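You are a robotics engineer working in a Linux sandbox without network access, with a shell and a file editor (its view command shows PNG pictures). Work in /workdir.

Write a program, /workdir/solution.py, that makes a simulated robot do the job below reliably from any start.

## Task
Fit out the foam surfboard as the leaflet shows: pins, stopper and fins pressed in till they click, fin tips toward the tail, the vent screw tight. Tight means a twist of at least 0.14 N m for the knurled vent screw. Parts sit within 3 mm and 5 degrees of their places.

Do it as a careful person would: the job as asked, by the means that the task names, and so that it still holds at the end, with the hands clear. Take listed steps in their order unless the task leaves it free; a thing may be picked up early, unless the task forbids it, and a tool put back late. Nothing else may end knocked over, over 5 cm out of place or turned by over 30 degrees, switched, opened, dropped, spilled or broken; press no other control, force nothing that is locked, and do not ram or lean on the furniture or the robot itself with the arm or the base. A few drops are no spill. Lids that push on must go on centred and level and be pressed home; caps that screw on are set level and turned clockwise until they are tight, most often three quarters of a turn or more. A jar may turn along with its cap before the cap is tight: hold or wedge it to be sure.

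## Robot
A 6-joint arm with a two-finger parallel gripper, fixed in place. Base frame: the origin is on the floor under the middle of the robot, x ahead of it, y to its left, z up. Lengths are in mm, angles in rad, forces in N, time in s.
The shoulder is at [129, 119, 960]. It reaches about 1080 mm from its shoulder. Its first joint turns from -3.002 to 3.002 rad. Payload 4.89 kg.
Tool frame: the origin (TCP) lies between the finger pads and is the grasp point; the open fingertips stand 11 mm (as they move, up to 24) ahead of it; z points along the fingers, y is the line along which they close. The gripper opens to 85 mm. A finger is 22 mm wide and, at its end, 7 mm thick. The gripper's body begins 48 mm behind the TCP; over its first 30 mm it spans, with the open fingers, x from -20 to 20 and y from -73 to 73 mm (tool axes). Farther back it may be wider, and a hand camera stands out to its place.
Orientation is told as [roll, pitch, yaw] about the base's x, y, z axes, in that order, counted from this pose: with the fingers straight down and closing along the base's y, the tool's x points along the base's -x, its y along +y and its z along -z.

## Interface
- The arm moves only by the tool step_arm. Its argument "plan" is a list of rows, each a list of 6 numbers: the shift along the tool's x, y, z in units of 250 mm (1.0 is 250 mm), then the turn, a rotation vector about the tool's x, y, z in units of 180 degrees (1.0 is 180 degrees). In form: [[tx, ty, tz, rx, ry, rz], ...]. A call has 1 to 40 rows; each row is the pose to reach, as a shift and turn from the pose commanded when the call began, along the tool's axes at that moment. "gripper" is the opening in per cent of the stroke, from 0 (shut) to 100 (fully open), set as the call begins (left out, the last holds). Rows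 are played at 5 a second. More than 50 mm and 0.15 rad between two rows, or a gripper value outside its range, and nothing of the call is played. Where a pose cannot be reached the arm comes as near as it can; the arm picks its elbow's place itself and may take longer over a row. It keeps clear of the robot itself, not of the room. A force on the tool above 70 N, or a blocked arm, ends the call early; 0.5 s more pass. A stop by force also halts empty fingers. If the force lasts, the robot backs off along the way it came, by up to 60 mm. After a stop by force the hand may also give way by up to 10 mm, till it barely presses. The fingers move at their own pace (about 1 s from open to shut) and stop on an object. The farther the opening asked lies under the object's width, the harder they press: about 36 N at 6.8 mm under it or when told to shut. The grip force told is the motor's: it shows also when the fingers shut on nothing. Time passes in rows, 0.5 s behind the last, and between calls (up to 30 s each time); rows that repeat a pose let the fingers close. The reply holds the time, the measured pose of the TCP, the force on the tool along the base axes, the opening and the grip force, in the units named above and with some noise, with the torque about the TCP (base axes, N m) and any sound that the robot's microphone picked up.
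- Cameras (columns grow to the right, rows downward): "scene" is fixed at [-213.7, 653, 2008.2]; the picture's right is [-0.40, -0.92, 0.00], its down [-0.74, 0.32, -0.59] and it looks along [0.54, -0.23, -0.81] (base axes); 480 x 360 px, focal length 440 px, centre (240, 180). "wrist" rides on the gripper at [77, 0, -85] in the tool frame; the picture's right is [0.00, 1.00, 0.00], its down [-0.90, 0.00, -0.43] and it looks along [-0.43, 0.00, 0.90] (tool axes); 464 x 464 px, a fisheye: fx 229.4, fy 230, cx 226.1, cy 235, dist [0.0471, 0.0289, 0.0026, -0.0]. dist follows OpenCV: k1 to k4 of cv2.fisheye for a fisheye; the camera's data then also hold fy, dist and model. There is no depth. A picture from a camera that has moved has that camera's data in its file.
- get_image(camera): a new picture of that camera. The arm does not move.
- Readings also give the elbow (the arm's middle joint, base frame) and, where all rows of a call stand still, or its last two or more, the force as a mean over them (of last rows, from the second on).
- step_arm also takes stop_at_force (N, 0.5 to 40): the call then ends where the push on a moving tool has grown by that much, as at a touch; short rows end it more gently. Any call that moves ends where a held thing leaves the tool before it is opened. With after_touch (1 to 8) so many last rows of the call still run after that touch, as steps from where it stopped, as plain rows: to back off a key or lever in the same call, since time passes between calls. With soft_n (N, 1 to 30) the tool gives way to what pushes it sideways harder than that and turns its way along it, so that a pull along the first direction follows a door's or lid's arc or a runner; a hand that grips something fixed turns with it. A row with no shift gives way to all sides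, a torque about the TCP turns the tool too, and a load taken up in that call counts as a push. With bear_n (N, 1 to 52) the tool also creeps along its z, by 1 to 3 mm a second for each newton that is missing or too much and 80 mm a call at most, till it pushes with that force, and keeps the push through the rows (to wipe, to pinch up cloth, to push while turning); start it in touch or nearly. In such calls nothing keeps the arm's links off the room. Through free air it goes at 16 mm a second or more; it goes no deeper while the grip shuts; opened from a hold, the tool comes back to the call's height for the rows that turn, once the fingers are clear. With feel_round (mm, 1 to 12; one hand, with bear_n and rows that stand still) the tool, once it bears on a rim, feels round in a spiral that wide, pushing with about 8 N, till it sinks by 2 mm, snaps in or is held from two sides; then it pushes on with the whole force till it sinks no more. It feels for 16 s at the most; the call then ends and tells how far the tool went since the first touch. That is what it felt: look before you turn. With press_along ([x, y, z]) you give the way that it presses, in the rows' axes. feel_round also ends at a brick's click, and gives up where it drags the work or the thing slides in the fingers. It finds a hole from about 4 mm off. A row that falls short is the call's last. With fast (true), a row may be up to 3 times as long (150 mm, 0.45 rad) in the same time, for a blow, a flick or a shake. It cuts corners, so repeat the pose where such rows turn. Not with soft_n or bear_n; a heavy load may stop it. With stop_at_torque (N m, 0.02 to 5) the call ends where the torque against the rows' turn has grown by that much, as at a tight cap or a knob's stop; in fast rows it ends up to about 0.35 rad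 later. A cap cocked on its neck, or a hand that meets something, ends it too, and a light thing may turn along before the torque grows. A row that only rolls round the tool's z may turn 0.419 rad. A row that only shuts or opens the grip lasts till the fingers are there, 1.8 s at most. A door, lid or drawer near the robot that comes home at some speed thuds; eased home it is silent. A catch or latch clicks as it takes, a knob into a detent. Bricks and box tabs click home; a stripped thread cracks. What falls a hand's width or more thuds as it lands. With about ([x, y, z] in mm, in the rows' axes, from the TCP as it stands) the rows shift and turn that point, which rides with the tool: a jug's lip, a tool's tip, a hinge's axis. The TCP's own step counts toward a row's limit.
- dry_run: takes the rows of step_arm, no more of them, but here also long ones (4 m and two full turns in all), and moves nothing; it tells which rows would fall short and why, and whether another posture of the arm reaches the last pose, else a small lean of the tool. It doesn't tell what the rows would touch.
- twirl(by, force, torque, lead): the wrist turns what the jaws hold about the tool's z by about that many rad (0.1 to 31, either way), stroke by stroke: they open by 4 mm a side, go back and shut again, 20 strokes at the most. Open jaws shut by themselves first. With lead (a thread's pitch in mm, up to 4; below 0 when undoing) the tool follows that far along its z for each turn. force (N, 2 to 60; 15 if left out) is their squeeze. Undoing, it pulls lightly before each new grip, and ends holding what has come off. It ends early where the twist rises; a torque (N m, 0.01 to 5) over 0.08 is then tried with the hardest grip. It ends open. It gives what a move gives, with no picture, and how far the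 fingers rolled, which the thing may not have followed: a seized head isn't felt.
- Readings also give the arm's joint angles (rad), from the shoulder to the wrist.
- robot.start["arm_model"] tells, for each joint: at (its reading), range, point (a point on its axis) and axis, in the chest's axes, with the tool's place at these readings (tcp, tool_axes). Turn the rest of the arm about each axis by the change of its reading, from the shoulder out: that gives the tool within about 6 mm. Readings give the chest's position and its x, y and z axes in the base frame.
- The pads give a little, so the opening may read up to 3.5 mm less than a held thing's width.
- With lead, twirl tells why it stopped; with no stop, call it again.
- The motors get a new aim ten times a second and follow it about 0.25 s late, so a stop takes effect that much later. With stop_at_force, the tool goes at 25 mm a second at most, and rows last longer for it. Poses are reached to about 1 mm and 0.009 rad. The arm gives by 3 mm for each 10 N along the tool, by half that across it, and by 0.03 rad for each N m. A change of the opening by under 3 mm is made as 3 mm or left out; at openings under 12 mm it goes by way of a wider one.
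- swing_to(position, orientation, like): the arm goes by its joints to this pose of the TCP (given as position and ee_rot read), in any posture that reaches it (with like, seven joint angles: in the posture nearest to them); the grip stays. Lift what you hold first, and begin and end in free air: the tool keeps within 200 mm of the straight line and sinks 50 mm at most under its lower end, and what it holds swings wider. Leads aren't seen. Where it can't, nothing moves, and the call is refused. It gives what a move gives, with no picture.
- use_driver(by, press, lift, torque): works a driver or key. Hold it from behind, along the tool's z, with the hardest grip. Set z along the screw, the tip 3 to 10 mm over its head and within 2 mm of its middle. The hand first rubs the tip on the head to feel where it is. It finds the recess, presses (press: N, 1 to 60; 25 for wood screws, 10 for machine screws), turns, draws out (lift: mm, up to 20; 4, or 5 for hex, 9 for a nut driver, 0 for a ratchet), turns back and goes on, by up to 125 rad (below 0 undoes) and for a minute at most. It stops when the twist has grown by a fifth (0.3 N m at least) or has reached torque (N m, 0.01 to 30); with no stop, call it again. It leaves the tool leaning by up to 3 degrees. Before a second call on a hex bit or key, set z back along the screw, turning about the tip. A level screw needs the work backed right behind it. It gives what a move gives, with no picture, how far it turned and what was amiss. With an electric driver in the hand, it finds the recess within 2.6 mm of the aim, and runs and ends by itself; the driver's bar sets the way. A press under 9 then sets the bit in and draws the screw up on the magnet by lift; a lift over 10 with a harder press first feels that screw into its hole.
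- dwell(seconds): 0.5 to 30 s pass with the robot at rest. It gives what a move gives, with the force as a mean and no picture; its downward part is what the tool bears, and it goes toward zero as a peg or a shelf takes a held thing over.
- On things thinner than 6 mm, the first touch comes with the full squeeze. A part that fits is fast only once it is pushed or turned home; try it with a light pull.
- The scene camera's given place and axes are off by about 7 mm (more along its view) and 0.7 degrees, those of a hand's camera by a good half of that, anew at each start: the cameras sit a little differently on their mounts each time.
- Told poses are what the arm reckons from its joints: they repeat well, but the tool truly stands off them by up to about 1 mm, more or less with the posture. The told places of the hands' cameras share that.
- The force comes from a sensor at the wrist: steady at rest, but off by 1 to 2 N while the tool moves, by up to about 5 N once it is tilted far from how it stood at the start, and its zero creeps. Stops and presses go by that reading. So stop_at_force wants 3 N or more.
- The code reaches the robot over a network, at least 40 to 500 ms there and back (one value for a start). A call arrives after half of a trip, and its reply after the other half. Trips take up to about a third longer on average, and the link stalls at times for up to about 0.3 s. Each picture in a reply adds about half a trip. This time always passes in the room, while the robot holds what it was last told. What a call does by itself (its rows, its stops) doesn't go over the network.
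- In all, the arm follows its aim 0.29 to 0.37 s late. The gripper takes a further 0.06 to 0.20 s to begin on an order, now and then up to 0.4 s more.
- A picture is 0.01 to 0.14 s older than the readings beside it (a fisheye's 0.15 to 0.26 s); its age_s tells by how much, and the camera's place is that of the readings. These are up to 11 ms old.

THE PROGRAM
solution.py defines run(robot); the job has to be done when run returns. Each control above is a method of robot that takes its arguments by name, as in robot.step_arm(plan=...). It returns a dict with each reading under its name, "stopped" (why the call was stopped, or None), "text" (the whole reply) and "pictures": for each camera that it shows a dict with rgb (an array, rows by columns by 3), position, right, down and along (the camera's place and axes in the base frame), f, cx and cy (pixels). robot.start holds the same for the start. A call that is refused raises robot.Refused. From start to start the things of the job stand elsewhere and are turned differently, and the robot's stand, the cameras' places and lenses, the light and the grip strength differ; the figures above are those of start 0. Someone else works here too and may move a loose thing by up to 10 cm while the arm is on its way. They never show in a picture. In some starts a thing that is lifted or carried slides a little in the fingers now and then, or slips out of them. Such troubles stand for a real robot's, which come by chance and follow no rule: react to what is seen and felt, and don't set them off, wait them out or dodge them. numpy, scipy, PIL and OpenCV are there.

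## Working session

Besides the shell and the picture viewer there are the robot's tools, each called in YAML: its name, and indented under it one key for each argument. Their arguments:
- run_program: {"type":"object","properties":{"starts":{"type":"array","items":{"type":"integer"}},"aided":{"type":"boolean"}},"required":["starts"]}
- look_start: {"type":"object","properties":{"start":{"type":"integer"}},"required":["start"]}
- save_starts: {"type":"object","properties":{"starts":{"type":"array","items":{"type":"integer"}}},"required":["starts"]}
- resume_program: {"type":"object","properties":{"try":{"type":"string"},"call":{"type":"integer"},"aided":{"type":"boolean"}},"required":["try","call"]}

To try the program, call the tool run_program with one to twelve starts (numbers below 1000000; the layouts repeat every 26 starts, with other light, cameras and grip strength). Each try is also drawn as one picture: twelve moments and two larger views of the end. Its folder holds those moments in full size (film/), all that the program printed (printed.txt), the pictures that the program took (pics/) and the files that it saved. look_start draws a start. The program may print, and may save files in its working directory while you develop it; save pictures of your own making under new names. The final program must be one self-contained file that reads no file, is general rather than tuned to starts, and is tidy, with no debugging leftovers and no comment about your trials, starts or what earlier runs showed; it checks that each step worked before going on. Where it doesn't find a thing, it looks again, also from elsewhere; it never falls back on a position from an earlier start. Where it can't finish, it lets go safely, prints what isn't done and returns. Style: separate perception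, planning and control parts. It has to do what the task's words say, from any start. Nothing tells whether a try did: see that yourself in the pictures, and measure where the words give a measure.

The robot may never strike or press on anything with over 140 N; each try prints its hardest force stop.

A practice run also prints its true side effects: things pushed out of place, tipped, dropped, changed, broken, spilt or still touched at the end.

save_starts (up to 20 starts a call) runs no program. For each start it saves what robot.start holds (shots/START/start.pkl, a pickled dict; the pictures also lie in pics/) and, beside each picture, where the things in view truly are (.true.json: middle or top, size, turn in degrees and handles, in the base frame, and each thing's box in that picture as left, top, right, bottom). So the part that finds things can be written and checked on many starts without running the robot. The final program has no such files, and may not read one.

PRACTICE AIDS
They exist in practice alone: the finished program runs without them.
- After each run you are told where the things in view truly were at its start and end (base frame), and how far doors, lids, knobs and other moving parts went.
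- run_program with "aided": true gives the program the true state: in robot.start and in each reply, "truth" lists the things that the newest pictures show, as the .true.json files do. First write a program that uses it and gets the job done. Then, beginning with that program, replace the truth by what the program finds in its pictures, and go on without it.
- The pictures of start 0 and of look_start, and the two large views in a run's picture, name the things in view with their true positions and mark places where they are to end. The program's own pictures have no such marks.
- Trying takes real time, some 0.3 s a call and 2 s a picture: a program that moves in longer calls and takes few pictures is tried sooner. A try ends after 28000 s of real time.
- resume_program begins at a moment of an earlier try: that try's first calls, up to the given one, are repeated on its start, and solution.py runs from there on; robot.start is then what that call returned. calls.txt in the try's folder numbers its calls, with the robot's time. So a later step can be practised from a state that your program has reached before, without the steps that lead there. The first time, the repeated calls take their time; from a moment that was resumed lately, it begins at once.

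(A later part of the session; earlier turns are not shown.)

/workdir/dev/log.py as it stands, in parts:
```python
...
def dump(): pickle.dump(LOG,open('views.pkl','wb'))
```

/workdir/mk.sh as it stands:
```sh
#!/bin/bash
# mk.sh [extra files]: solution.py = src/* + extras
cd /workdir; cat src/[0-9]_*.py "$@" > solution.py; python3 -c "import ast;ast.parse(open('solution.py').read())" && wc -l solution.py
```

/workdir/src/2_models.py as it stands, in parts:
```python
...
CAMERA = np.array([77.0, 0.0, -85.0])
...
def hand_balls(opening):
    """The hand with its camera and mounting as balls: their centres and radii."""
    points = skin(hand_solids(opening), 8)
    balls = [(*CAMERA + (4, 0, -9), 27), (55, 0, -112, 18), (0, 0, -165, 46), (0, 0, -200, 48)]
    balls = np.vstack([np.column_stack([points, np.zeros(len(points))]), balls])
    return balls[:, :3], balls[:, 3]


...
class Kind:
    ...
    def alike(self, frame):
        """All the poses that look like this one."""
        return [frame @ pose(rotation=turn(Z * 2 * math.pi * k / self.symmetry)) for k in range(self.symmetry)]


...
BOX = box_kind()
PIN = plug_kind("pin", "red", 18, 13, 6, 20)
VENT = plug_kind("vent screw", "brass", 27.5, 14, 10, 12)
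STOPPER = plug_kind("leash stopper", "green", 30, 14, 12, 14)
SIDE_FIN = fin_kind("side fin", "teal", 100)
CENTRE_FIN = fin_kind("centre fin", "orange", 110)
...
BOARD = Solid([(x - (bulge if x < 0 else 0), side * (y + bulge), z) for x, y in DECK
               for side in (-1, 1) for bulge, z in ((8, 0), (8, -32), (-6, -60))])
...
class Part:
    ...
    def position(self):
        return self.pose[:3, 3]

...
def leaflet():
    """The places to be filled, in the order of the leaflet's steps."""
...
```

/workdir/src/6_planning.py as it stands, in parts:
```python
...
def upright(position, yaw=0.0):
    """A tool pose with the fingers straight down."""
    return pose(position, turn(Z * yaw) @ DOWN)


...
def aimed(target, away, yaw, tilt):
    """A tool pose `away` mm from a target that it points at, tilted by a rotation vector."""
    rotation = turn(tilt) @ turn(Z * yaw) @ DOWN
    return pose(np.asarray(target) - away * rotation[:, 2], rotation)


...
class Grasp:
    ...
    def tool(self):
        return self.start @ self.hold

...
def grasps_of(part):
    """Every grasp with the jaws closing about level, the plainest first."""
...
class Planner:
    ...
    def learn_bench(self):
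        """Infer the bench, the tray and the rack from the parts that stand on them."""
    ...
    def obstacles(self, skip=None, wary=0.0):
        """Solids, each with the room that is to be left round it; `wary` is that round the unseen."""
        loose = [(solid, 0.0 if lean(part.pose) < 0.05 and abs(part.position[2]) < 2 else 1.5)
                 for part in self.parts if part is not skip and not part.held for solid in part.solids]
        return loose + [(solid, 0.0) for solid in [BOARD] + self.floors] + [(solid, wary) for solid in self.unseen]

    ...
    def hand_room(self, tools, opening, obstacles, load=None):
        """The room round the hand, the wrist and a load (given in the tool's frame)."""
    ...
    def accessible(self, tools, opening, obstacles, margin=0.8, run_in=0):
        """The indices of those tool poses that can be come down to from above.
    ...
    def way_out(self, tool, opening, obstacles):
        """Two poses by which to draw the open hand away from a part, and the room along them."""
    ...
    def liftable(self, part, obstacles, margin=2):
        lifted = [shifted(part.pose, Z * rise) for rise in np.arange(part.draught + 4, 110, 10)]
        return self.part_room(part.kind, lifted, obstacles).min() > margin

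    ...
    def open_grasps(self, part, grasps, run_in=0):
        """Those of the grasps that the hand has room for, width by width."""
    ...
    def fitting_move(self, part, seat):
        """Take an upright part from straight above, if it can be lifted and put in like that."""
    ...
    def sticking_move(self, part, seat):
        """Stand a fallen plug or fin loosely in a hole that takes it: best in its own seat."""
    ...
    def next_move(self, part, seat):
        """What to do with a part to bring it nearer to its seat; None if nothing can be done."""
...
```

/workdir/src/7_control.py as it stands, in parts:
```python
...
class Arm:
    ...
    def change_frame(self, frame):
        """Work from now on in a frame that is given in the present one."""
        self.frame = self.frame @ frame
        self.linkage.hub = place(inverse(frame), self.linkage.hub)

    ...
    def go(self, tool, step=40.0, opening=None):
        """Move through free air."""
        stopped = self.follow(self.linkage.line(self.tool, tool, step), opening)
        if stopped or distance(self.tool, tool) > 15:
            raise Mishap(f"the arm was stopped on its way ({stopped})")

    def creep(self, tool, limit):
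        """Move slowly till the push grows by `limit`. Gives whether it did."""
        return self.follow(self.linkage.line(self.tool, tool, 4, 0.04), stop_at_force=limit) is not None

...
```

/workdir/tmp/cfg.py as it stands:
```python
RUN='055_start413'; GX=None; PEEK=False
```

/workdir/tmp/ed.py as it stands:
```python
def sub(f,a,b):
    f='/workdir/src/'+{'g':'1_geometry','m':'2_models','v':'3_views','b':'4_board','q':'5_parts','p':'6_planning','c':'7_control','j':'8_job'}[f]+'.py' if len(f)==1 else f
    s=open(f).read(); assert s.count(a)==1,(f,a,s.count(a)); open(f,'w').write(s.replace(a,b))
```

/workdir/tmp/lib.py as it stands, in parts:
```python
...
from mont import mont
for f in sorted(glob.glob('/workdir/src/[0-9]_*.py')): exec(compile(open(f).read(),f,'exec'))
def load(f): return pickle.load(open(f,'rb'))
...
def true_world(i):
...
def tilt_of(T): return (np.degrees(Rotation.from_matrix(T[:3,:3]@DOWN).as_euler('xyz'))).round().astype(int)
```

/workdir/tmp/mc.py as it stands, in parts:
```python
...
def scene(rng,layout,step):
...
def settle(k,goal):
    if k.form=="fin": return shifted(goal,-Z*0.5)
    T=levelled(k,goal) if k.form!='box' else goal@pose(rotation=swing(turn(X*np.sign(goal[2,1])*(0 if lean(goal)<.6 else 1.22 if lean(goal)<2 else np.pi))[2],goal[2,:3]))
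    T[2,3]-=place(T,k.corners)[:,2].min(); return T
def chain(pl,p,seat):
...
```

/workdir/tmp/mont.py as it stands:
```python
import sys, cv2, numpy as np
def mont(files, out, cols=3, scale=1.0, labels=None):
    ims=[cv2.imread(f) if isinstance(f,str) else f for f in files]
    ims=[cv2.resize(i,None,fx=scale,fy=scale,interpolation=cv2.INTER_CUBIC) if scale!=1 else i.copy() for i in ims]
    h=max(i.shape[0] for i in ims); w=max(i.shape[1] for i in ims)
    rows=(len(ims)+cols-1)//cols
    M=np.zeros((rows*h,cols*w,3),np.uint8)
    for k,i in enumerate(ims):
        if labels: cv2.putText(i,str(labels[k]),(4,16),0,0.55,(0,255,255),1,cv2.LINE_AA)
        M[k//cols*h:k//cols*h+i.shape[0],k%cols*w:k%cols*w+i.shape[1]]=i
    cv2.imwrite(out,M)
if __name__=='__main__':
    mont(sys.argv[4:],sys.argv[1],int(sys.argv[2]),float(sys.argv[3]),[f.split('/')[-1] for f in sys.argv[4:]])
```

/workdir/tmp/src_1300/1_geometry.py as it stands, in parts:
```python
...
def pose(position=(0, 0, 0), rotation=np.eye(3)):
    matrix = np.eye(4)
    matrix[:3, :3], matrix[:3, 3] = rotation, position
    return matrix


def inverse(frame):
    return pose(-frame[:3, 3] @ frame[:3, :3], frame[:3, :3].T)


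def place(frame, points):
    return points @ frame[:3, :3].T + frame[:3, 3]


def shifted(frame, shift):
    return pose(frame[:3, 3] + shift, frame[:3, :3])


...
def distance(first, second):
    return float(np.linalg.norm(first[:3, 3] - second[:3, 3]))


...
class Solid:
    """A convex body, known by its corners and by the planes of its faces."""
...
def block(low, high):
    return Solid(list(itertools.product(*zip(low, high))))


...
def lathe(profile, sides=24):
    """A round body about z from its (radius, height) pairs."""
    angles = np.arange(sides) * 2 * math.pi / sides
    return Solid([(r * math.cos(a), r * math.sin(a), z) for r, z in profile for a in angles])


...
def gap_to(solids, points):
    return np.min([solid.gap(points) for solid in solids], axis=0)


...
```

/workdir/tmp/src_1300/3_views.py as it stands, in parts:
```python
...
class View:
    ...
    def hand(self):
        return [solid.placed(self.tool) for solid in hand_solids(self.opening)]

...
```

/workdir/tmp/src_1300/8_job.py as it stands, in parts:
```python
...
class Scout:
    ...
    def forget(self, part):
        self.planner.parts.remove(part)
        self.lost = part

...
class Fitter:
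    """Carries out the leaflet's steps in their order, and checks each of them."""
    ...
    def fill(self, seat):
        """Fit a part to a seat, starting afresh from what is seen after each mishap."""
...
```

```bash
cd /workdir/tmp && sed -i "s#glob.glob('/workdir/src/\[0-9\]_\*.py')#glob.glob(os.environ.get('SRC','/workdir/src')+'/[0-9]_*.py')#" lib.py && nproc && export OMP_NUM_THREADS=1 OPENBLAS_NUM_THREADS=1 && for S in tmp/src_1300 src; do for st in "range(3,11)" "range(0,3)" "range(11,14)"; do ( SRC=/workdir/$S timeout 560 python3 mc.py "list($st)" "range(60)" > "mc_$(basename $S)_$st.txt" 2>&1 ) & done; done; wait; for f in mc_src*range*.txt; do echo "$f"; cut -c1-120 "$f"; done
```

```text
2
mc_src_1300_range(0,3).txt
48 L3 left fin box [65, 175, -74] lean69 ax106 False NONE 4s
good 59 of 60
mc_src_1300_range(11,14).txt
0 L22 left fin [140, 159, -86] lean89 ax133 False NONE 8s
2 L21 right fin [118, -138, -86] lean89 ax-115 False NONE 6s
8 L18 right fin [60, -120, -86] lean89 ax-113 False NONE 5s
24 L9 right fin [114, -134, -86] lean89 ax-104 False NONE 6s
29 L24 right fin [116, 141, -86] lean89 ax101 False NONE 8s
30 L2 right fin [143, 138, -86] lean89 ax108 False NONE 8s
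32 L22 right fin [135, -146, -86] lean89 ax-115 False NONE 6s
good 53 of 60
mc_src_1300_range(3,11).txt
good 60 of 60
mc_src_range(0,3).txt
48 L3 left fin box [65, 175, -74] lean69 ax106 False NONE 5s
good 59 of 60
mc_src_range(11,14).txt
0 L22 left fin [140, 159, -86] lean89 ax133 False NONE 8s
7 L24 left fin [172, 297, -64] lean89 ax-107 False drag(0>0) drag(0>0) drag(0>0) drag(0>0) drag(0>0) 119s
10 L20 centre fin [93, 203, 4] lean89 ax-129 False slide(0>0) drag(0>0) drag(0>0) drag(0>0) drag(0>0) 65s
16 L14 left fin [155, 234, 3] lean89 ax-101 False slide(0>0) drag(0>0) drag(0>0) drag(0>0) drag(0>0) 83s
17 L19 centre fin [133, 312, -64] lean89 ax-107 False drag(0>0) drag(0>0) drag(0>0) drag(0>0) drag(0>0) 59s
21 L7 centre fin [-13, 127, 4] lean89 ax-112 False drag(0>0) drag(0>0) drag(0>0) drag(0>0) drag(0>0) 46s
29 L24 right fin [116, 141, -86] lean89 ax101 False NONE 4s
31 L14 centre fin [137, 306, -64] lean89 ax-82 False drag(0>0) drag(0>0) drag(0>0) drag(0>0) drag(0>0) 46s
32 L22 right fin [135, -146, -86] lean89 ax-115 False NONE 4s
35 L2 left fin [118, 319, -64] lean89 ax-62 False drag(0>0) drag(0>0) drag(0>0) drag(0>0) drag(0>0) 53s
mc_src_range(3,11).txt
good 60 of 60
```

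```bash
cd /workdir && grep -h "move stick.* w[5-9][0-9] " runs/*/log.txt | cut -c1-90 | sort | uniq -c | sort -rn | head -12; cat > tmp/st1.py <<'EOF'
from mc import *
rng=np.random.default_rng(21); lay=int(rng.integers(26)); step=int(rng.choice([11,12,13]))
pl,p,seat=scene(rng,lay,step)
if 'tmp' in os.environ.get('SRC',''):
    m=pl.sticking_move(p,seat); T=shifted(m.goal,Z*6)@m.grasp.hold; pickle.dump((T,m.grasp.opening),open('T.pkl','wb'))
T,o=load('T.pkl'); print(T.round(2),o)
pts,rad=hand_balls(round(o)); B=place(T,pts)
for name,ss in [('board',[BOARD])]+[(q.kind.name+str(q.position.round()),q.solids) for q in pl.parts if q is not p]:
    g=gap_to(ss,B)-rad; i=g.argmin()
    if g[i]<15: print(name,g[i].round(1),pts[i].round(),B[i].round())
EOF
cd tmp; SRC=/workdir/tmp/src_1300 python3 st1.py; python3 st1.py
```

```text
      2 > move stick tilt [9.0, -1.0] yaw77 -> [90.0, -0.0] yaw-105 at [0.0, 0.0, 8.0] w71  0s
      2 > move stick tilt [39.0, -3.0] yaw-92 -> [-47.0, -11.0] yaw-96 at [120.0, -122.0, 8.0] w66
      2 > move stick tilt [37.0, -13.0] yaw73 -> [-46.0, -11.0] yaw84 at [120.0, -122.0, 8.0] w66 
      2 > move stick tilt [36.0, -14.0] yaw71 -> [-46.0, -11.0] yaw84 at [120.0, -122.0, 8.0] w66 
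      2 > move stick tilt [29.0, 0.0] yaw94 -> [-53.0, -10.0] yaw83 at [120.0, -122.0, 8.0] w66  0
      2 > move stick tilt [27.0, 11.0] yaw117 -> [-55.0, -10.0] yaw82 at [120.0, -122.0, 8.0] w66 
      2 > move stick tilt [19.0, 6.0] yaw111 -> [-65.0, -8.0] yaw81 at [120.0, -122.0, 8.0] w66  0
      2 > move stick tilt [19.0, 3.0] yaw104 -> [-64.0, -8.0] yaw81 at [120.0, -122.0, 8.0] w66  0
      2 > move stick tilt [19.0, -5.0] yaw86 -> [-63.0, -8.0] yaw81 at [120.0, -122.0, 8.0] w66  0
      2 > move stick tilt [18.0, 8.0] yaw121 -> [-66.0, -8.0] yaw81 at [120.0, -122.0, 8.0] w66  0
      2 > move stick tilt [16.0, 11.0] yaw129 -> [-67.0, -7.0] yaw80 at [120.0, -122.0, 8.0] w66  
      2 > move stick tilt [-6.0, 1.0] yaw60 -> [90.0, -0.0] yaw-112 at [0.0, 0.0, 8.0] w57  0s
[[  0.28   0.96   0.     8.55]
 [ -0.    -0.     1.   -11.18]
 [  0.96  -0.28   0.    58.  ]
 [  0.     0.     0.     1.  ]] 83.96882053000508
board 12.0 [   0.    0. -165.] [   9. -176.   58.]
fin box[ 120. -122.    0.] 10.3 [   0.    0. -165.] [   9. -176.   58.]
pin[  56. -122.    8.] 9.5 [ -12.   59. -100.] [  62. -111.   30.]
pin[64.  0.  8.] 12.9 [-11.  49.  12.] [53.  0. 34.]
side fin[ 120. -122.    8.] 5.4 [ 81.   0. -94.] [  31. -105.  136.]
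[[  0.28   0.96   0.     8.55]
 [ -0.    -0.     1.   -11.18]
 [  0.96  -0.28   0.    58.  ]
 [  0.     0.     0.     1.  ]] 83.96882053000508
board 10.0 [   0.    0. -200.] [   9. -211.   58.]
fin box[ 120. -122.    0.] 10.2 [ -31.   36. -124.] [  34. -135.   18.]
pin[  56. -122.    8.] 5.2 [ -24.   42. -113.] [  43. -124.   23.]
pin[64.  0.  8.] 12.9 [-11.  49.  12.] [53.  0. 34.]
leash stopper[-40. -80.   0.] 9.9 [-44. -18. -79.] [-21. -90.  21.]
side fin[ 120. -122.    8.] 5.4 [ 81.   0. -94.] [  31. -105.  136.]
```

```bash
cd /workdir/tmp; cat > st2.py <<'EOF'
from mc import *
rng=np.random.default_rng(21); lay=int(rng.integers(26)); step=int(rng.choice([11,12,13]))
pl,p,seat=scene(rng,lay,step)
if 'tmp' in os.environ.get('SRC',''):
    m=pl.sticking_move(p,seat); pickle.dump((m.grasp.tool,m.grasp.hold,m.grasp.opening),open('T.pkl','wb'))
T,hold,o=load('T.pkl'); ob=pl.obstacles(skip=p)
print(T.round(2),pl.hand_room([shifted(T,Z*r) for r in pl.RISES],o,ob+[(s,0) for s in p.solids]).round(1))
E=shifted(seat.pose,Z*6); print(pl.hand_room([shifted(E@hold,Z*r) for r in pl.RISES],o,ob).round(1))
left=[(s,0.0) for s in Part(p.kind,E).solids]; print(pl.way_out(E@hold,o,ob+left)[1])
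EOF
SRC=/workdir/tmp/src_1300 python3 st2.py; python3 st2.py
```

```text
[[ -0.63  -0.78  -0.   -38.45]
 [ -0.78   0.63  -0.    89.7 ]
 [  0.    -0.    -1.    14.68]
 [  0.     0.     0.     1.  ]] [ 3.1  8.9 20.  20.  20.  20.  20.  20. ]
[ 8.   7.4  6.6  5.8  8.4 20.  20.  20. ]
2.066825188564773
[[ -0.63  -0.78  -0.   -38.45]
 [ -0.78   0.63  -0.    89.7 ]
 [  0.    -0.    -1.    14.68]
 [  0.     0.     0.     1.  ]] [ 3.1  8.9 20.  20.  20.  20.  20.  20. ]
[ 8.   7.4  6.6  5.8  8.4 15.3 20.  20. ]
2.066825188564773
```

```bash
cd /workdir/tmp; cat > st3.py <<'EOF'
from mc import *
for seed in (21,17):
    rng=np.random.default_rng(seed); lay=int(rng.integers(26)); step=int(rng.choice([11,12,13]))
    pl,p,seat=scene(rng,lay,step); print(p.position.round(),seat.name)
    m=pl.sticking_move(p,seat)
    if m is None: print(None); continue
    T=m.grasp.tool; E=shifted(m.goal,Z*6)@m.grasp.hold; print(tilt_of(T),tilt_of(E),m.goal[:3,3],m.grasp.width,m.grasp.scrapes, E[:3,3].round())
    pickle.dump((T,E,m.grasp.opening),open('T%d.pkl'%seed,'wb'))
EOF
SRC=/workdir/tmp/src_1300 python3 st3.py; python3 st3.py; diff -r src_1300 ../src | grep -c .
```

```text
[-13. 127.   4.] centre fin
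[ 0  0 51] [-90  74 180] [0. 0. 8.] 70.96882053000508 False [  9. -11.  58.]
[133. 312. -64.] centre fin
[ 0  0 56] [-90  74 180] [0. 0. 8.] 70.96882053000508 False [  9. -11.  58.]
[-13. 127.   4.] centre fin
None
[133. 312. -64.] centre fin
None
31
```

```bash
cd /workdir/tmp; cat > st4.py <<'EOF'
from mc import *
rng=np.random.default_rng(21); lay=int(rng.integers(26)); step=int(rng.choice([11,12,13]))
pl,p,seat=scene(rng,lay,step); T,E,o=load('T21.pkl'); ob=pl.obstacles(skip=p)
print(pl.liftable(p,ob), list(pl.accessible([T],o,ob+[(s,0) for s in p.solids])), list(pl.accessible([E],o,ob)), pl.hand_room([shifted(E,Z*r) for r in pl.RISES],o,ob).round(1))
left=[(s,0.0) for s in Part(p.kind,shifted(seat.pose,Z*6)).solids]; print(pl.way_out(E,o,ob+left)[1])
G=grasps_of(p); print(len(G),len(list(pl.open_grasps(p,G))))
EOF
SRC=/workdir/tmp/src_1300 python3 st4.py; python3 st4.py; diff -r src_1300 ../src
```

```text
True [np.int64(0)] [np.int64(0)] [ 3.9  7.6  7.2  3.3  4.1  5.8 17.3 20. ]
0.874397558629028
16 12
True [np.int64(0)] [] [ 3.7  5.1 -0.1 -0.8 -1.   0.8 12.7 20. ]
0.002292011043991238
16 12
diff -r src_1300/2_models.py ../src/2_models.py
30c30
<     body = lathe([(39, -72), (39, -150)], sides=12)
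---
>     body = lathe([(49, -79), (49, -150)], sides=12)
155c155
<                for side in (-1, 1) for bulge, z in ((0, 0), (6, -12), (6, -32), (-6, -60))])
---
>                for side in (-1, 1) for bulge, z in ((8, 0), (8, -32), (-6, -60))])
diff -r src_1300/6_planning.py ../src/6_planning.py
175a176
>         self.misses = []    # tool poses at which a grasp came to nothing
301a303,306
>     def keeps_missing(self, tool):
>         """Whether grasps at about this pose have failed more than once."""
>         return sum(distance(tool, miss) < 12 and np.abs(tool - miss)[:3, :3].max() < 0.25 for miss in self.misses) > 1
> 
306,307c311,312
<         grasps = [grasp for grasp in grasps
<                   if not grasp.scrapes or self.hand_room([shifted(grasp.tool, -Z * 6)], grasp.width, others) > 1]
---
>         grasps = [grasp for grasp in grasps if not self.keeps_missing(grasp.tool) and (
>             not grasp.scrapes or self.hand_room([shifted(grasp.tool, -Z * 6)], grasp.width, others) > 1)]
diff -r src_1300/7_control.py ../src/7_control.py
147c147,148
<             raise Lost(f"the fingers met something beside the {kind.name}")
---
>             self.planner.misses.append(tool)
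>             raise Lost(f"the hand met something on its way to the {kind.name}")
153a155
>             self.planner.misses.append(tool)
```

```bash
cd /workdir && cat > dev/probe2.py <<'EOF'

def work(self):
    m=pickle.load(open('/workdir/runs/%s/views.pkl'%RUN,'rb'))[40]; A=self.hand.arm
    A.change_frame(m['frame']); A.go(shifted(A.tool,Z*120)); A.go(upright((50,-170,150)),opening=0); A.go(upright((230,240,150)))
    for x in (215,250,285):
        A.go(upright((x,240,50))); A.go(upright((x,240,16))); hit=A.creep(upright((x,200,16)),4); print('edge',x,hit,(A.tool[:3,3]-(0,7.7,0)).round(1)); A.go(upright((x,240,16))); A.go(upright((x,240,50)))
    E=np.array([250,210,0.]); tilt=1.05
    for yaw,zs in ((-1.571,(-75,-90,-110,-130,-150)),(-0.785,(-110,-135)),(0,(-110,-135)),(-2.356,(-110,-135))):
        for z in zs:
            R=aimed((0,0,0),0,yaw,X*tilt)[:3,:3]; n=np.array([0,math.cos(tilt),math.sin(tilt)])
            T=lambda r: pose(E+n*r-R[:,2]*z,R)
            A.go(shifted(A.tool,Z*(130-A.tool[2,3]))); A.go(shifted(T(80),Z*(130-T(80)[2,3])),opening=32); A.go(T(80)); hit=A.creep(T(20),4)
            loc=place(inverse(A.tool),E); print(yaw,hit,loc.round(1),np.hypot(*loc[:2]).round(1),A.tool[:3,3].round())
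            A.go(T(80))
Fitter.work=work
EOF
./mk.sh dev/log.py dev/t1.py tmp/cfg.py dev/res.py dev/probe2.py
```

```text
2089 solution.py
```

resume_program:
  try: "055_start413"
  call: 413
  aided: true

```text
start 413: the program ran to its end; ended at 547 s after 16 calls; force stops 0; side effects: none; picture: runs/057_start413/film.png
truly, at the start (base frame, mm): fin box middle [411.0, 520.0, 752.0], turned -40.0 degrees; fin box middle [370.0, 575.0, 752.0], turned -47.0 degrees; fin box middle [266.0, 663.0, 752.0], turned -54.0 degrees; push pin middle [733.0, 174.0, 765.0], turned -45.0 degrees; push pin middle [775.0, 132.0, 765.0], turned -45.0 degrees; push pin middle [768.0, 209.0, 765.0], turned -45.0 degrees; push pin middle [810.0, 167.0, 765.0], turned -45.0 degrees; push pin middle [803.0, 245.0, 765.0], turned -45.0 degrees; push pin middle [846.0, 202.0, 765.0], turned -45.0 degrees; knurled vent screw middle [842.0, 284.0, 769.0], turned -45.0 degrees; leash stopper middle [885.0, 241.0, 768.0], turned -45.0 degrees; centre fin middle [404.0, 757.0, 810.0], turned -45.0 degrees; side fin middle [446.0, 715.0, 805.0], turned -45.0 degrees; side fin middle [489.0, 672.0, 805.0], turned -45.0 degrees
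truly, at the end (base frame, mm): fin box middle [752.0, 395.0, 826.0], turned -45.0 degrees; fin box middle [580.0, 397.0, 826.0], turned -45.0 degrees; fin box middle [579.0, 568.0, 826.0], turned -45.0 degrees; push pin middle [535.0, 351.0, 835.0], turned -45.0 degrees; push pin middle [775.0, 132.0, 765.0], turned -45.0 degrees; push pin middle [534.0, 523.0, 835.0], turned -45.0 degrees; push pin middle [792.0, 205.0, 777.0], turned 29.0 degrees; push pin middle [626.0, 442.0, 835.0], turned -45.0 degrees; push pin middle [624.0, 613.0, 835.0], turned -46.0 degrees; knurled vent screw middle [842.0, 284.0, 769.0], turned -45.0 degrees; leash stopper middle [885.0, 241.0, 768.0], turned -45.0 degrees; centre fin middle [404.0, 757.0, 810.0], turned -45.0 degrees; side fin middle [446.0, 715.0, 805.0], turned -45.0 degrees; side fin middle [489.0, 672.0, 805.0], turned -45.0 degrees
edge 215 True [215.  211.3  15.8]
edge 250 True [250.5 207.4  15.9]
Stopped: the arm was stopped on its way (None)
Not done: centre fin box, left fin box, right fin box, centre rear pin, centre front pin, left rear pin, left front pin, right rear pin, right front pin, vent screw, leash stopper, right fin, left fin, centre fin
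```

```bash
cd /workdir && sed -i 's/for x in (215,250,285):/for x in (130,160,190):/; s/E=np.array(\[250,210,0.\])/E=np.array([215,208,0.])/; s/hit=A.creep(upright((x,200,16)),4)/hit=A.creep(upright((x,190,16)),4)/' dev/probe2.py && ./mk.sh dev/log.py dev/t1.py tmp/cfg.py dev/res.py dev/probe2.py
```

```text
2089 solution.py
```

resume_program:
  try: "055_start413"
  call: 413

```text
start 413: the program ran to its end; ended at 649 s after 75 calls; force stops 0; side effects: none; picture: runs/058_start413/film.png
truly, at the start (base frame, mm): fin box middle [411.0, 520.0, 752.0], turned -40.0 degrees; fin box middle [370.0, 575.0, 752.0], turned -47.0 degrees; fin box middle [266.0, 663.0, 752.0], turned -54.0 degrees; push pin middle [733.0, 174.0, 765.0], turned -45.0 degrees; push pin middle [775.0, 132.0, 765.0], turned -45.0 degrees; push pin middle [768.0, 209.0, 765.0], turned -45.0 degrees; push pin middle [810.0, 167.0, 765.0], turned -45.0 degrees; push pin middle [803.0, 245.0, 765.0], turned -45.0 degrees; push pin middle [846.0, 202.0, 765.0], turned -45.0 degrees; knurled vent screw middle [842.0, 284.0, 769.0], turned -45.0 degrees; leash stopper middle [885.0, 241.0, 768.0], turned -45.0 degrees; centre fin middle [404.0, 757.0, 810.0], turned -45.0 degrees; side fin middle [446.0, 715.0, 805.0], turned -45.0 degrees; side fin middle [489.0, 672.0, 805.0], turned -45.0 degrees
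truly, at the end (base frame, mm): fin box middle [752.0, 395.0, 826.0], turned -45.0 degrees; fin box middle [580.0, 397.0, 826.0], turned -45.0 degrees; fin box middle [579.0, 568.0, 826.0], turned -45.0 degrees; push pin middle [535.0, 351.0, 835.0], turned -45.0 degrees; push pin middle [775.0, 132.0, 765.0], turned -45.0 degrees; push pin middle [792.0, 205.0, 777.0], turned 29.0 degrees; push pin middle [626.0, 442.0, 835.0], turned -45.0 degrees; knurled vent screw middle [842.0, 284.0, 769.0], turned -45.0 degrees; leash stopper middle [885.0, 241.0, 768.0], turned -45.0 degrees; centre fin middle [404.0, 757.0, 810.0], turned -45.0 degrees; side fin middle [446.0, 715.0, 805.0], turned -45.0 degrees; side fin middle [491.0, 668.0, 805.0], turned -45.0 degrees
edge 130 True [129.4 198.4  16.1]
edge 160 True [160.7 202.9  16.8]
edge 190 True [191.1 208.3  16. ]
-1.571 True [-48.9   0.  -75.3] 48.9 [215. 298.   5.]
-1.571 True [-52.8   0.8 -89.7] 52.8 [215. 312.   1.]
-1.571 True [ -53.    -0.2 -110. ] 53.0 [215. 330.  -9.]
-1.571 True [-3.710e+01 -1.000e-01 -1.301e+02] 37.1 [215. 339. -33.]
-1.571 True [ -52.3    1.  -149.2] 52.3 [215. 363. -29.]
-0.785 True [ -32.5  -31.3 -109.6] 45.1 [215. 325. -16.]
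-0.785 True [ -31.3  -31.1 -133.8] 44.1 [215. 346. -29.]
0 True [   0.4  -37.2 -110.3] 37.2 [216. 322. -23.]
0 True [   0.4  -46.7 -134.2] 46.7 [215. 348. -27.]
-2.356 True [ -32.9   33.4 -110.1] 46.8 [215. 327. -14.]
-2.356 True [ -25.9   26.1 -134. ] 36.8 [215. 342. -36.]
Not done: centre fin box, left fin box, right fin box, centre rear pin, centre front pin, left rear pin, left front pin, right rear pin, right front pin, vent screw, leash stopper, right fin, left fin, centre fin
```

```bash
cd /workdir && python3 - <<'EOF'
import sys; sys.path.insert(0,'/workdir/tmp')
from ed import sub
sub('m','''    body = lathe([(49, -79), (49, -150)], sides=12)
    return solids + [Solid(np.vstack([palm, body.corners]))]
''','''    body = lathe([(39, -72), (39, -150)], sides=12)
    boss = block((-53.5, -12, -124), (-30, 12, -76))
    return solids + [boss, Solid(np.vstack([palm, body.corners]))]
''')
sub('m','''    balls = [(*CAMERA + (4, 0, -9), 27), (55, 0, -112, 18), (0, 0, -165, 46), (0, 0, -200, 48)]
''','''    balls = [(*CAMERA + (4, 0, -9), 27), (55, 0, -112, 18), (0, -30, -136, 19), (0, 30, -136, 19),
             (-35, 0, -152, 19), (0, 0, -165, 46), (0, 0, -200, 48)]
''')
EOF
cd tmp; export OMP_NUM_THREADS=1 OPENBLAS_NUM_THREADS=1; (timeout 560 python3 mc.py "list(range(11,14))" "range(60)" > mc_a.txt 2>&1 &  timeout 560 python3 mc.py "list(range(0,11))" "range(150)" > mc_b.txt 2>&1; wait); cut -c1-130 mc_a.txt mc_b.txt
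```

```text
0 L22 left fin [140, 159, -86] lean89 ax133 False NONE 3s
7 L24 left fin [172, 297, -64] lean89 ax-107 False drag(0>0) drag(0>0) drag(0>0) drag(0>0) drag(0>0) 37s
16 L14 left fin [155, 234, 3] lean89 ax-101 False slide(0>0) drag(0>0) drag(0>0) drag(0>0) drag(0>0) 32s
29 L24 right fin [116, 141, -86] lean89 ax101 False NONE 3s
32 L22 right fin [135, -146, -86] lean89 ax-115 False NONE 2s
35 L2 left fin [118, 319, -64] lean89 ax-62 False drag(0>0) drag(0>0) drag(0>0) drag(0>0) drag(0>0) 38s
43 L13 left fin [123, 324, -64] lean89 ax-100 False drag(0>0) drag(0>0) drag(0>0) drag(0>0) drag(0>0) 38s
44 L17 right fin [141, 151, -86] lean89 ax106 False NONE 3s
49 L1 left fin [173, 293, -64] lean89 ax-69 False drag(0>0) NONE 8s
52 L25 left fin [112, 289, -64] lean89 ax-81 False drag(0>0) drag(0>0) drag(0>0) drag(0>0) drag(0>0) 37s
59 L20 left fin [143, 236, 4] lean89 ax-109 False slide(0>0) drag(0>0) drag(0>0) drag(0>0) drag(0>0) 38s
good 49 of 60
good 150 of 150
```

```bash
cd /workdir/tmp; cat > st5.py <<'EOF'
from mc import *
for seed in (7,35,16):
    rng=np.random.default_rng(seed); lay=int(rng.integers(26)); step=int(rng.choice([11,12,13]))
    pl,p,seat=scene(rng,lay,step)
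    if 'tmp' in os.environ.get('SRC',''):
        for _ in range(4):
            m=pl.next_move(p,seat); print(seed,m.manner,m.goal[:3,3].round(),end='; ')
            if m.manner=='stick': break
            p.pose=settle(p.kind,m.goal) if m.manner=='lay' else m.goal
        E=shifted(m.goal,Z*6)@m.grasp.hold; pickle.dump((m.grasp.tool,E,m.grasp.opening,shifted(m.goal,Z*6)),open('T%d.pkl'%seed,'wb')); print(tilt_of(m.grasp.tool),E[:3].round(2).tolist())
    else:
        T,E,o,G=load('T%d.pkl'%seed); ob=pl.obstacles(skip=p)
        print(seed,pl.hand_room([shifted(E,Z*r) for r in pl.RISES],o,ob).round(1),pl.way_out(E,o,ob+[(s,0.0) for s in Part(p.kind,G).solids])[1])
        pts,rad=hand_balls(round(o)); B=place(E,pts)
        for name,ss in [('board',[BOARD])]+[(q.kind.name+str(q.position.round()),q.solids) for q in pl.parts if q is not p]:
            g=gap_to(ss,B)-rad; i=g.argmin()
            if g[i]<4: print('  ',name,g[i].round(1),pts[i].round(),B[i].round())
EOF
SRC=/workdir/tmp/src_1300 python3 st5.py; python3 st5.py
```

```text
7 stick [0. 0. 8.]; [ 0  0 58] [[0.25, 0.97, 0.0, 8.55], [-0.0, -0.0, 1.0, -11.31], [0.97, -0.25, 0.0, 54.0]]
35 stick [0. 0. 8.]; [  0   0 103] [[0.25, 0.97, 0.0, 8.55], [-0.0, -0.0, 1.0, -11.31], [0.97, -0.25, 0.0, 54.0]]
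16 stick [0. 0. 8.]; [ 0  0 64] [[0.25, 0.97, 0.0, 8.55], [-0.0, -0.0, 1.0, -11.31], [0.97, -0.25, 0.0, 54.0]]
7 [-0.8  7.5  7.2  3.5  4.4  5.8 13.4 20. ] -0.7978281664233862
   board -0.8 [ -54.   12. -124.] [   7. -135.   -1.]
35 [-0.8  7.5  7.2  3.5  4.4  5.8 13.4 20. ] -0.7978281664233862
   board -0.8 [ -54.   12. -124.] [   7. -135.   -1.]
16 [-0.8  7.5  7.2  3.5  4.4  5.8 13.4 20. ] -0.7978281664233862
   board -0.8 [ -54.   12. -124.] [   7. -135.   -1.]
```

```bash
cd /workdir && python3 - <<'EOF'
import sys; sys.path.insert(0,'/workdir/tmp')
from ed import sub
sub('p','kind.alike(hole), kind.depth - 9)','kind.alike(hole), kind.depth - 7)')
EOF
cd tmp; export OMP_NUM_THREADS=1 OPENBLAS_NUM_THREADS=1; (timeout 560 python3 mc.py "list(range(11,14))" "range(60)" > mc_a.txt 2>&1 &  timeout 560 python3 mc.py "list(range(0,11))" "range(150,330)" > mc_b.txt 2>&1; wait); cut -c1-130 mc_a.txt mc_b.txt; cd ..; cat > dev/res2.py <<'EOF'

# resume with the world as the log knew it (development only); cfg: RUN, DONE (seats filled), LAST (last seat), LOST
def work(self):
    m=pickle.load(open('/workdir/runs/%s/views.pkl'%RUN,'rb'))[38]; A=self.hand.arm; P=self.planner
    A.change_frame(m['frame']); A.camera.mount=m['mount']; A.camera.white=WHITE if WHITE is not None else m['white']
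    P.parts+=[Part(PIN,pose((u,w,-62))) for u,w in PINS]+[Part(VENT,pose((105,-265,-62))),Part(STOPPER,pose((105,-325,-62)))]
    P.parts+=[Part(SIDE_FIN,pose((140,w,-67))) for w in (260,320)]+[Part(CENTRE_FIN,pose((140,380,-67)))]+[Part(BOX,pose((0,300+50*i,-74))) for i in range(3)]
    P.learn_bench()
    for s in self.seats[:DONE]:
        s.part=next(p for p in P.parts if p.kind is s.kind and p.position[2]<-20); s.part.pose=s.pose
    A.go(shifted(A.tool,Z*100))
    self.scout.forget(next(p for p in P.parts if p.kind is self.seats[DONE].kind and p.position[2]<-20))
    for s in self.seats[DONE:LAST+1]: self.fill(s)
Fitter.work=work
EOF
echo "RUN='055_start413'; GX=None; PEEK=False; WHITE=None; DONE=7; LAST=7; PINS=[(-50,-265),(0,-265),(50,-265),(50,-325),(0,-325),(-50,-325)]" > tmp/cfg.py; ./mk.sh dev/log.py dev/t1.py tmp/cfg.py dev/res.py dev/res2.py
```

```text
0 L22 left fin [140, 159, -86] lean89 ax133 False NONE 3s
29 L24 right fin [116, 141, -86] lean89 ax101 False NONE 3s
32 L22 right fin [135, -146, -86] lean89 ax-115 False NONE 2s
44 L17 right fin [141, 151, -86] lean89 ax106 False NONE 3s
good 56 of 60
292 L25 right front pin [160, -196, -81] lean89 ax-59 False NONE 14s
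good 179 of 180
2090 solution.py
```

resume_program:
  try: "055_start413"
  call: 413

```text
start 413: the program ran to its end; ended at 618 s after 74 calls; force stops 0; side effects: none; picture: runs/059_start413/film.png
truly, at the start (base frame, mm): fin box middle [411.0, 520.0, 752.0], turned -40.0 degrees; fin box middle [370.0, 575.0, 752.0], turned -47.0 degrees; fin box middle [266.0, 663.0, 752.0], turned -54.0 degrees; push pin middle [733.0, 174.0, 765.0], turned -45.0 degrees; push pin middle [775.0, 132.0, 765.0], turned -45.0 degrees; push pin middle [768.0, 209.0, 765.0], turned -45.0 degrees; push pin middle [810.0, 167.0, 765.0], turned -45.0 degrees; push pin middle [803.0, 245.0, 765.0], turned -45.0 degrees; push pin middle [846.0, 202.0, 765.0], turned -45.0 degrees; knurled vent screw middle [842.0, 284.0, 769.0], turned -45.0 degrees; leash stopper middle [885.0, 241.0, 768.0], turned -45.0 degrees; centre fin middle [404.0, 757.0, 810.0], turned -45.0 degrees; side fin middle [446.0, 715.0, 805.0], turned -45.0 degrees; side fin middle [489.0, 672.0, 805.0], turned -45.0 degrees
truly, at the end (base frame, mm): fin box middle [752.0, 395.0, 826.0], turned -45.0 degrees; fin box middle [580.0, 397.0, 826.0], turned -45.0 degrees; fin box middle [579.0, 568.0, 826.0], turned -45.0 degrees; push pin middle [535.0, 351.0, 835.0], turned -45.0 degrees; push pin middle [775.0, 132.0, 765.0], turned -45.0 degrees; push pin middle [534.0, 523.0, 835.0], turned -45.0 degrees; push pin middle [707.0, 350.0, 835.0], turned -131.0 degrees; push pin middle [626.0, 442.0, 835.0], turned -45.0 degrees; push pin middle [624.0, 613.0, 835.0], turned -46.0 degrees; knurled vent screw middle [842.0, 284.0, 769.0], turned -45.0 degrees; leash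 stopper middle [885.0, 241.0, 768.0], turned -45.0 degrees; centre fin middle [404.0, 757.0, 810.0], turned -45.0 degrees; side fin middle [446.0, 715.0, 805.0], turned -45.0 degrees; side fin middle [489.0, 672.0, 805.0], turned -45.0 degrees; leaflet middle [1124.0, 250.0, 873.0], turned -51.0 degrees
Not done: right front pin, vent screw, leash stopper, right fin, left fin, centre fin
```

```bash
cd /workdir && grep "examine q\|> move\|!!\|> fill\|> scan\|heard\|sits" $(ls -d runs/*_start413 | tail -1)/log.txt | cut -c1-160
```

```text
> fill right rear pin
> scan 60 -325 ['pin']
= examine q0.95 pin [15.2, -281.9, -53.1] h71.7 lean90.0 true-est None
> move stick tilt [-37.0, 12.0] yaw72 -> [-26.0, -44.0] yaw-30 at [56.0, -122.0, 8.0] w18  0s
= examine q0.93 pin [15.5, -281.9, -52.9] h71.5 lean90.0 true-est None
> move stick tilt [-37.0, 12.0] yaw71 -> [-26.0, -44.0] yaw-30 at [56.0, -122.0, 8.0] w18  0s
> move fit tilt [0.0, -0.0] yaw0 -> [0.0, 0.0] yaw-0 at [56.0, -122.0, 8.0] w18  0s
= examine q0.96 pin [56.6, -122.5, 22.6] h-29.7 lean0.0 true-est None
> move fit tilt [0.0, -0.0] yaw0 -> [0.0, 0.0] yaw-0 at [56.0, -122.0, 8.0] w18  0s
 #61 step_arm 13 {'bear_n': 24} t 605.1 p [  56.2 -121.5   33.4] F [-5.8, -3.1, 24.6] T [0.09, 0.08, 0.0] w 17.5 mean force: [-3.9, -2.21, 16.8] | heard: snap
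look 13 peek < close_views < sits_right < g
look 14 peek < close_views < sits_right < g
= sits_right q0.87 [0.1, -0.1, 0.1] [0.0, 0.0, -0.0] true None
```

```bash
cd /workdir/tmp; cat > bx.py <<'EOF'
from mc import *
n=bad=0; kinds=Counter()
for d in sorted(glob.glob('/workdir/shots/*')):
    try: pl=true_world(int(os.path.basename(d)))
    except Exception: continue
    seats=leaflet(); boxes=[p for p in pl.parts if p.kind is BOX]
    for seat in seats[:len(boxes)]:
        spare=sorted([p for p in boxes if p not in [s.part for s in seats]],key=lambda p:(pl.fitting_move(p,seat) is None,distance(p.pose,seat.pose)))
        p=next((q for q in spare[:-1] if pl.next_move(q,seat)),spare[-1]); ok,out=chain(pl,p,seat); n+=1
        kinds[' '.join(o.split('(')[0] for o in out)]+=1
        if not ok: print(d,p.position.round(),out)
        p.pose=seat.pose; seat.part=p
print(n,kinds)
EOF
timeout 500 python3 bx.py; cd ..; ./mk.sh dev/log.py dev/t1.py
```

```text
318 Counter({'fit': 248, 'drag fit': 64, 'drag drag fit': 6})
2048 solution.py
```

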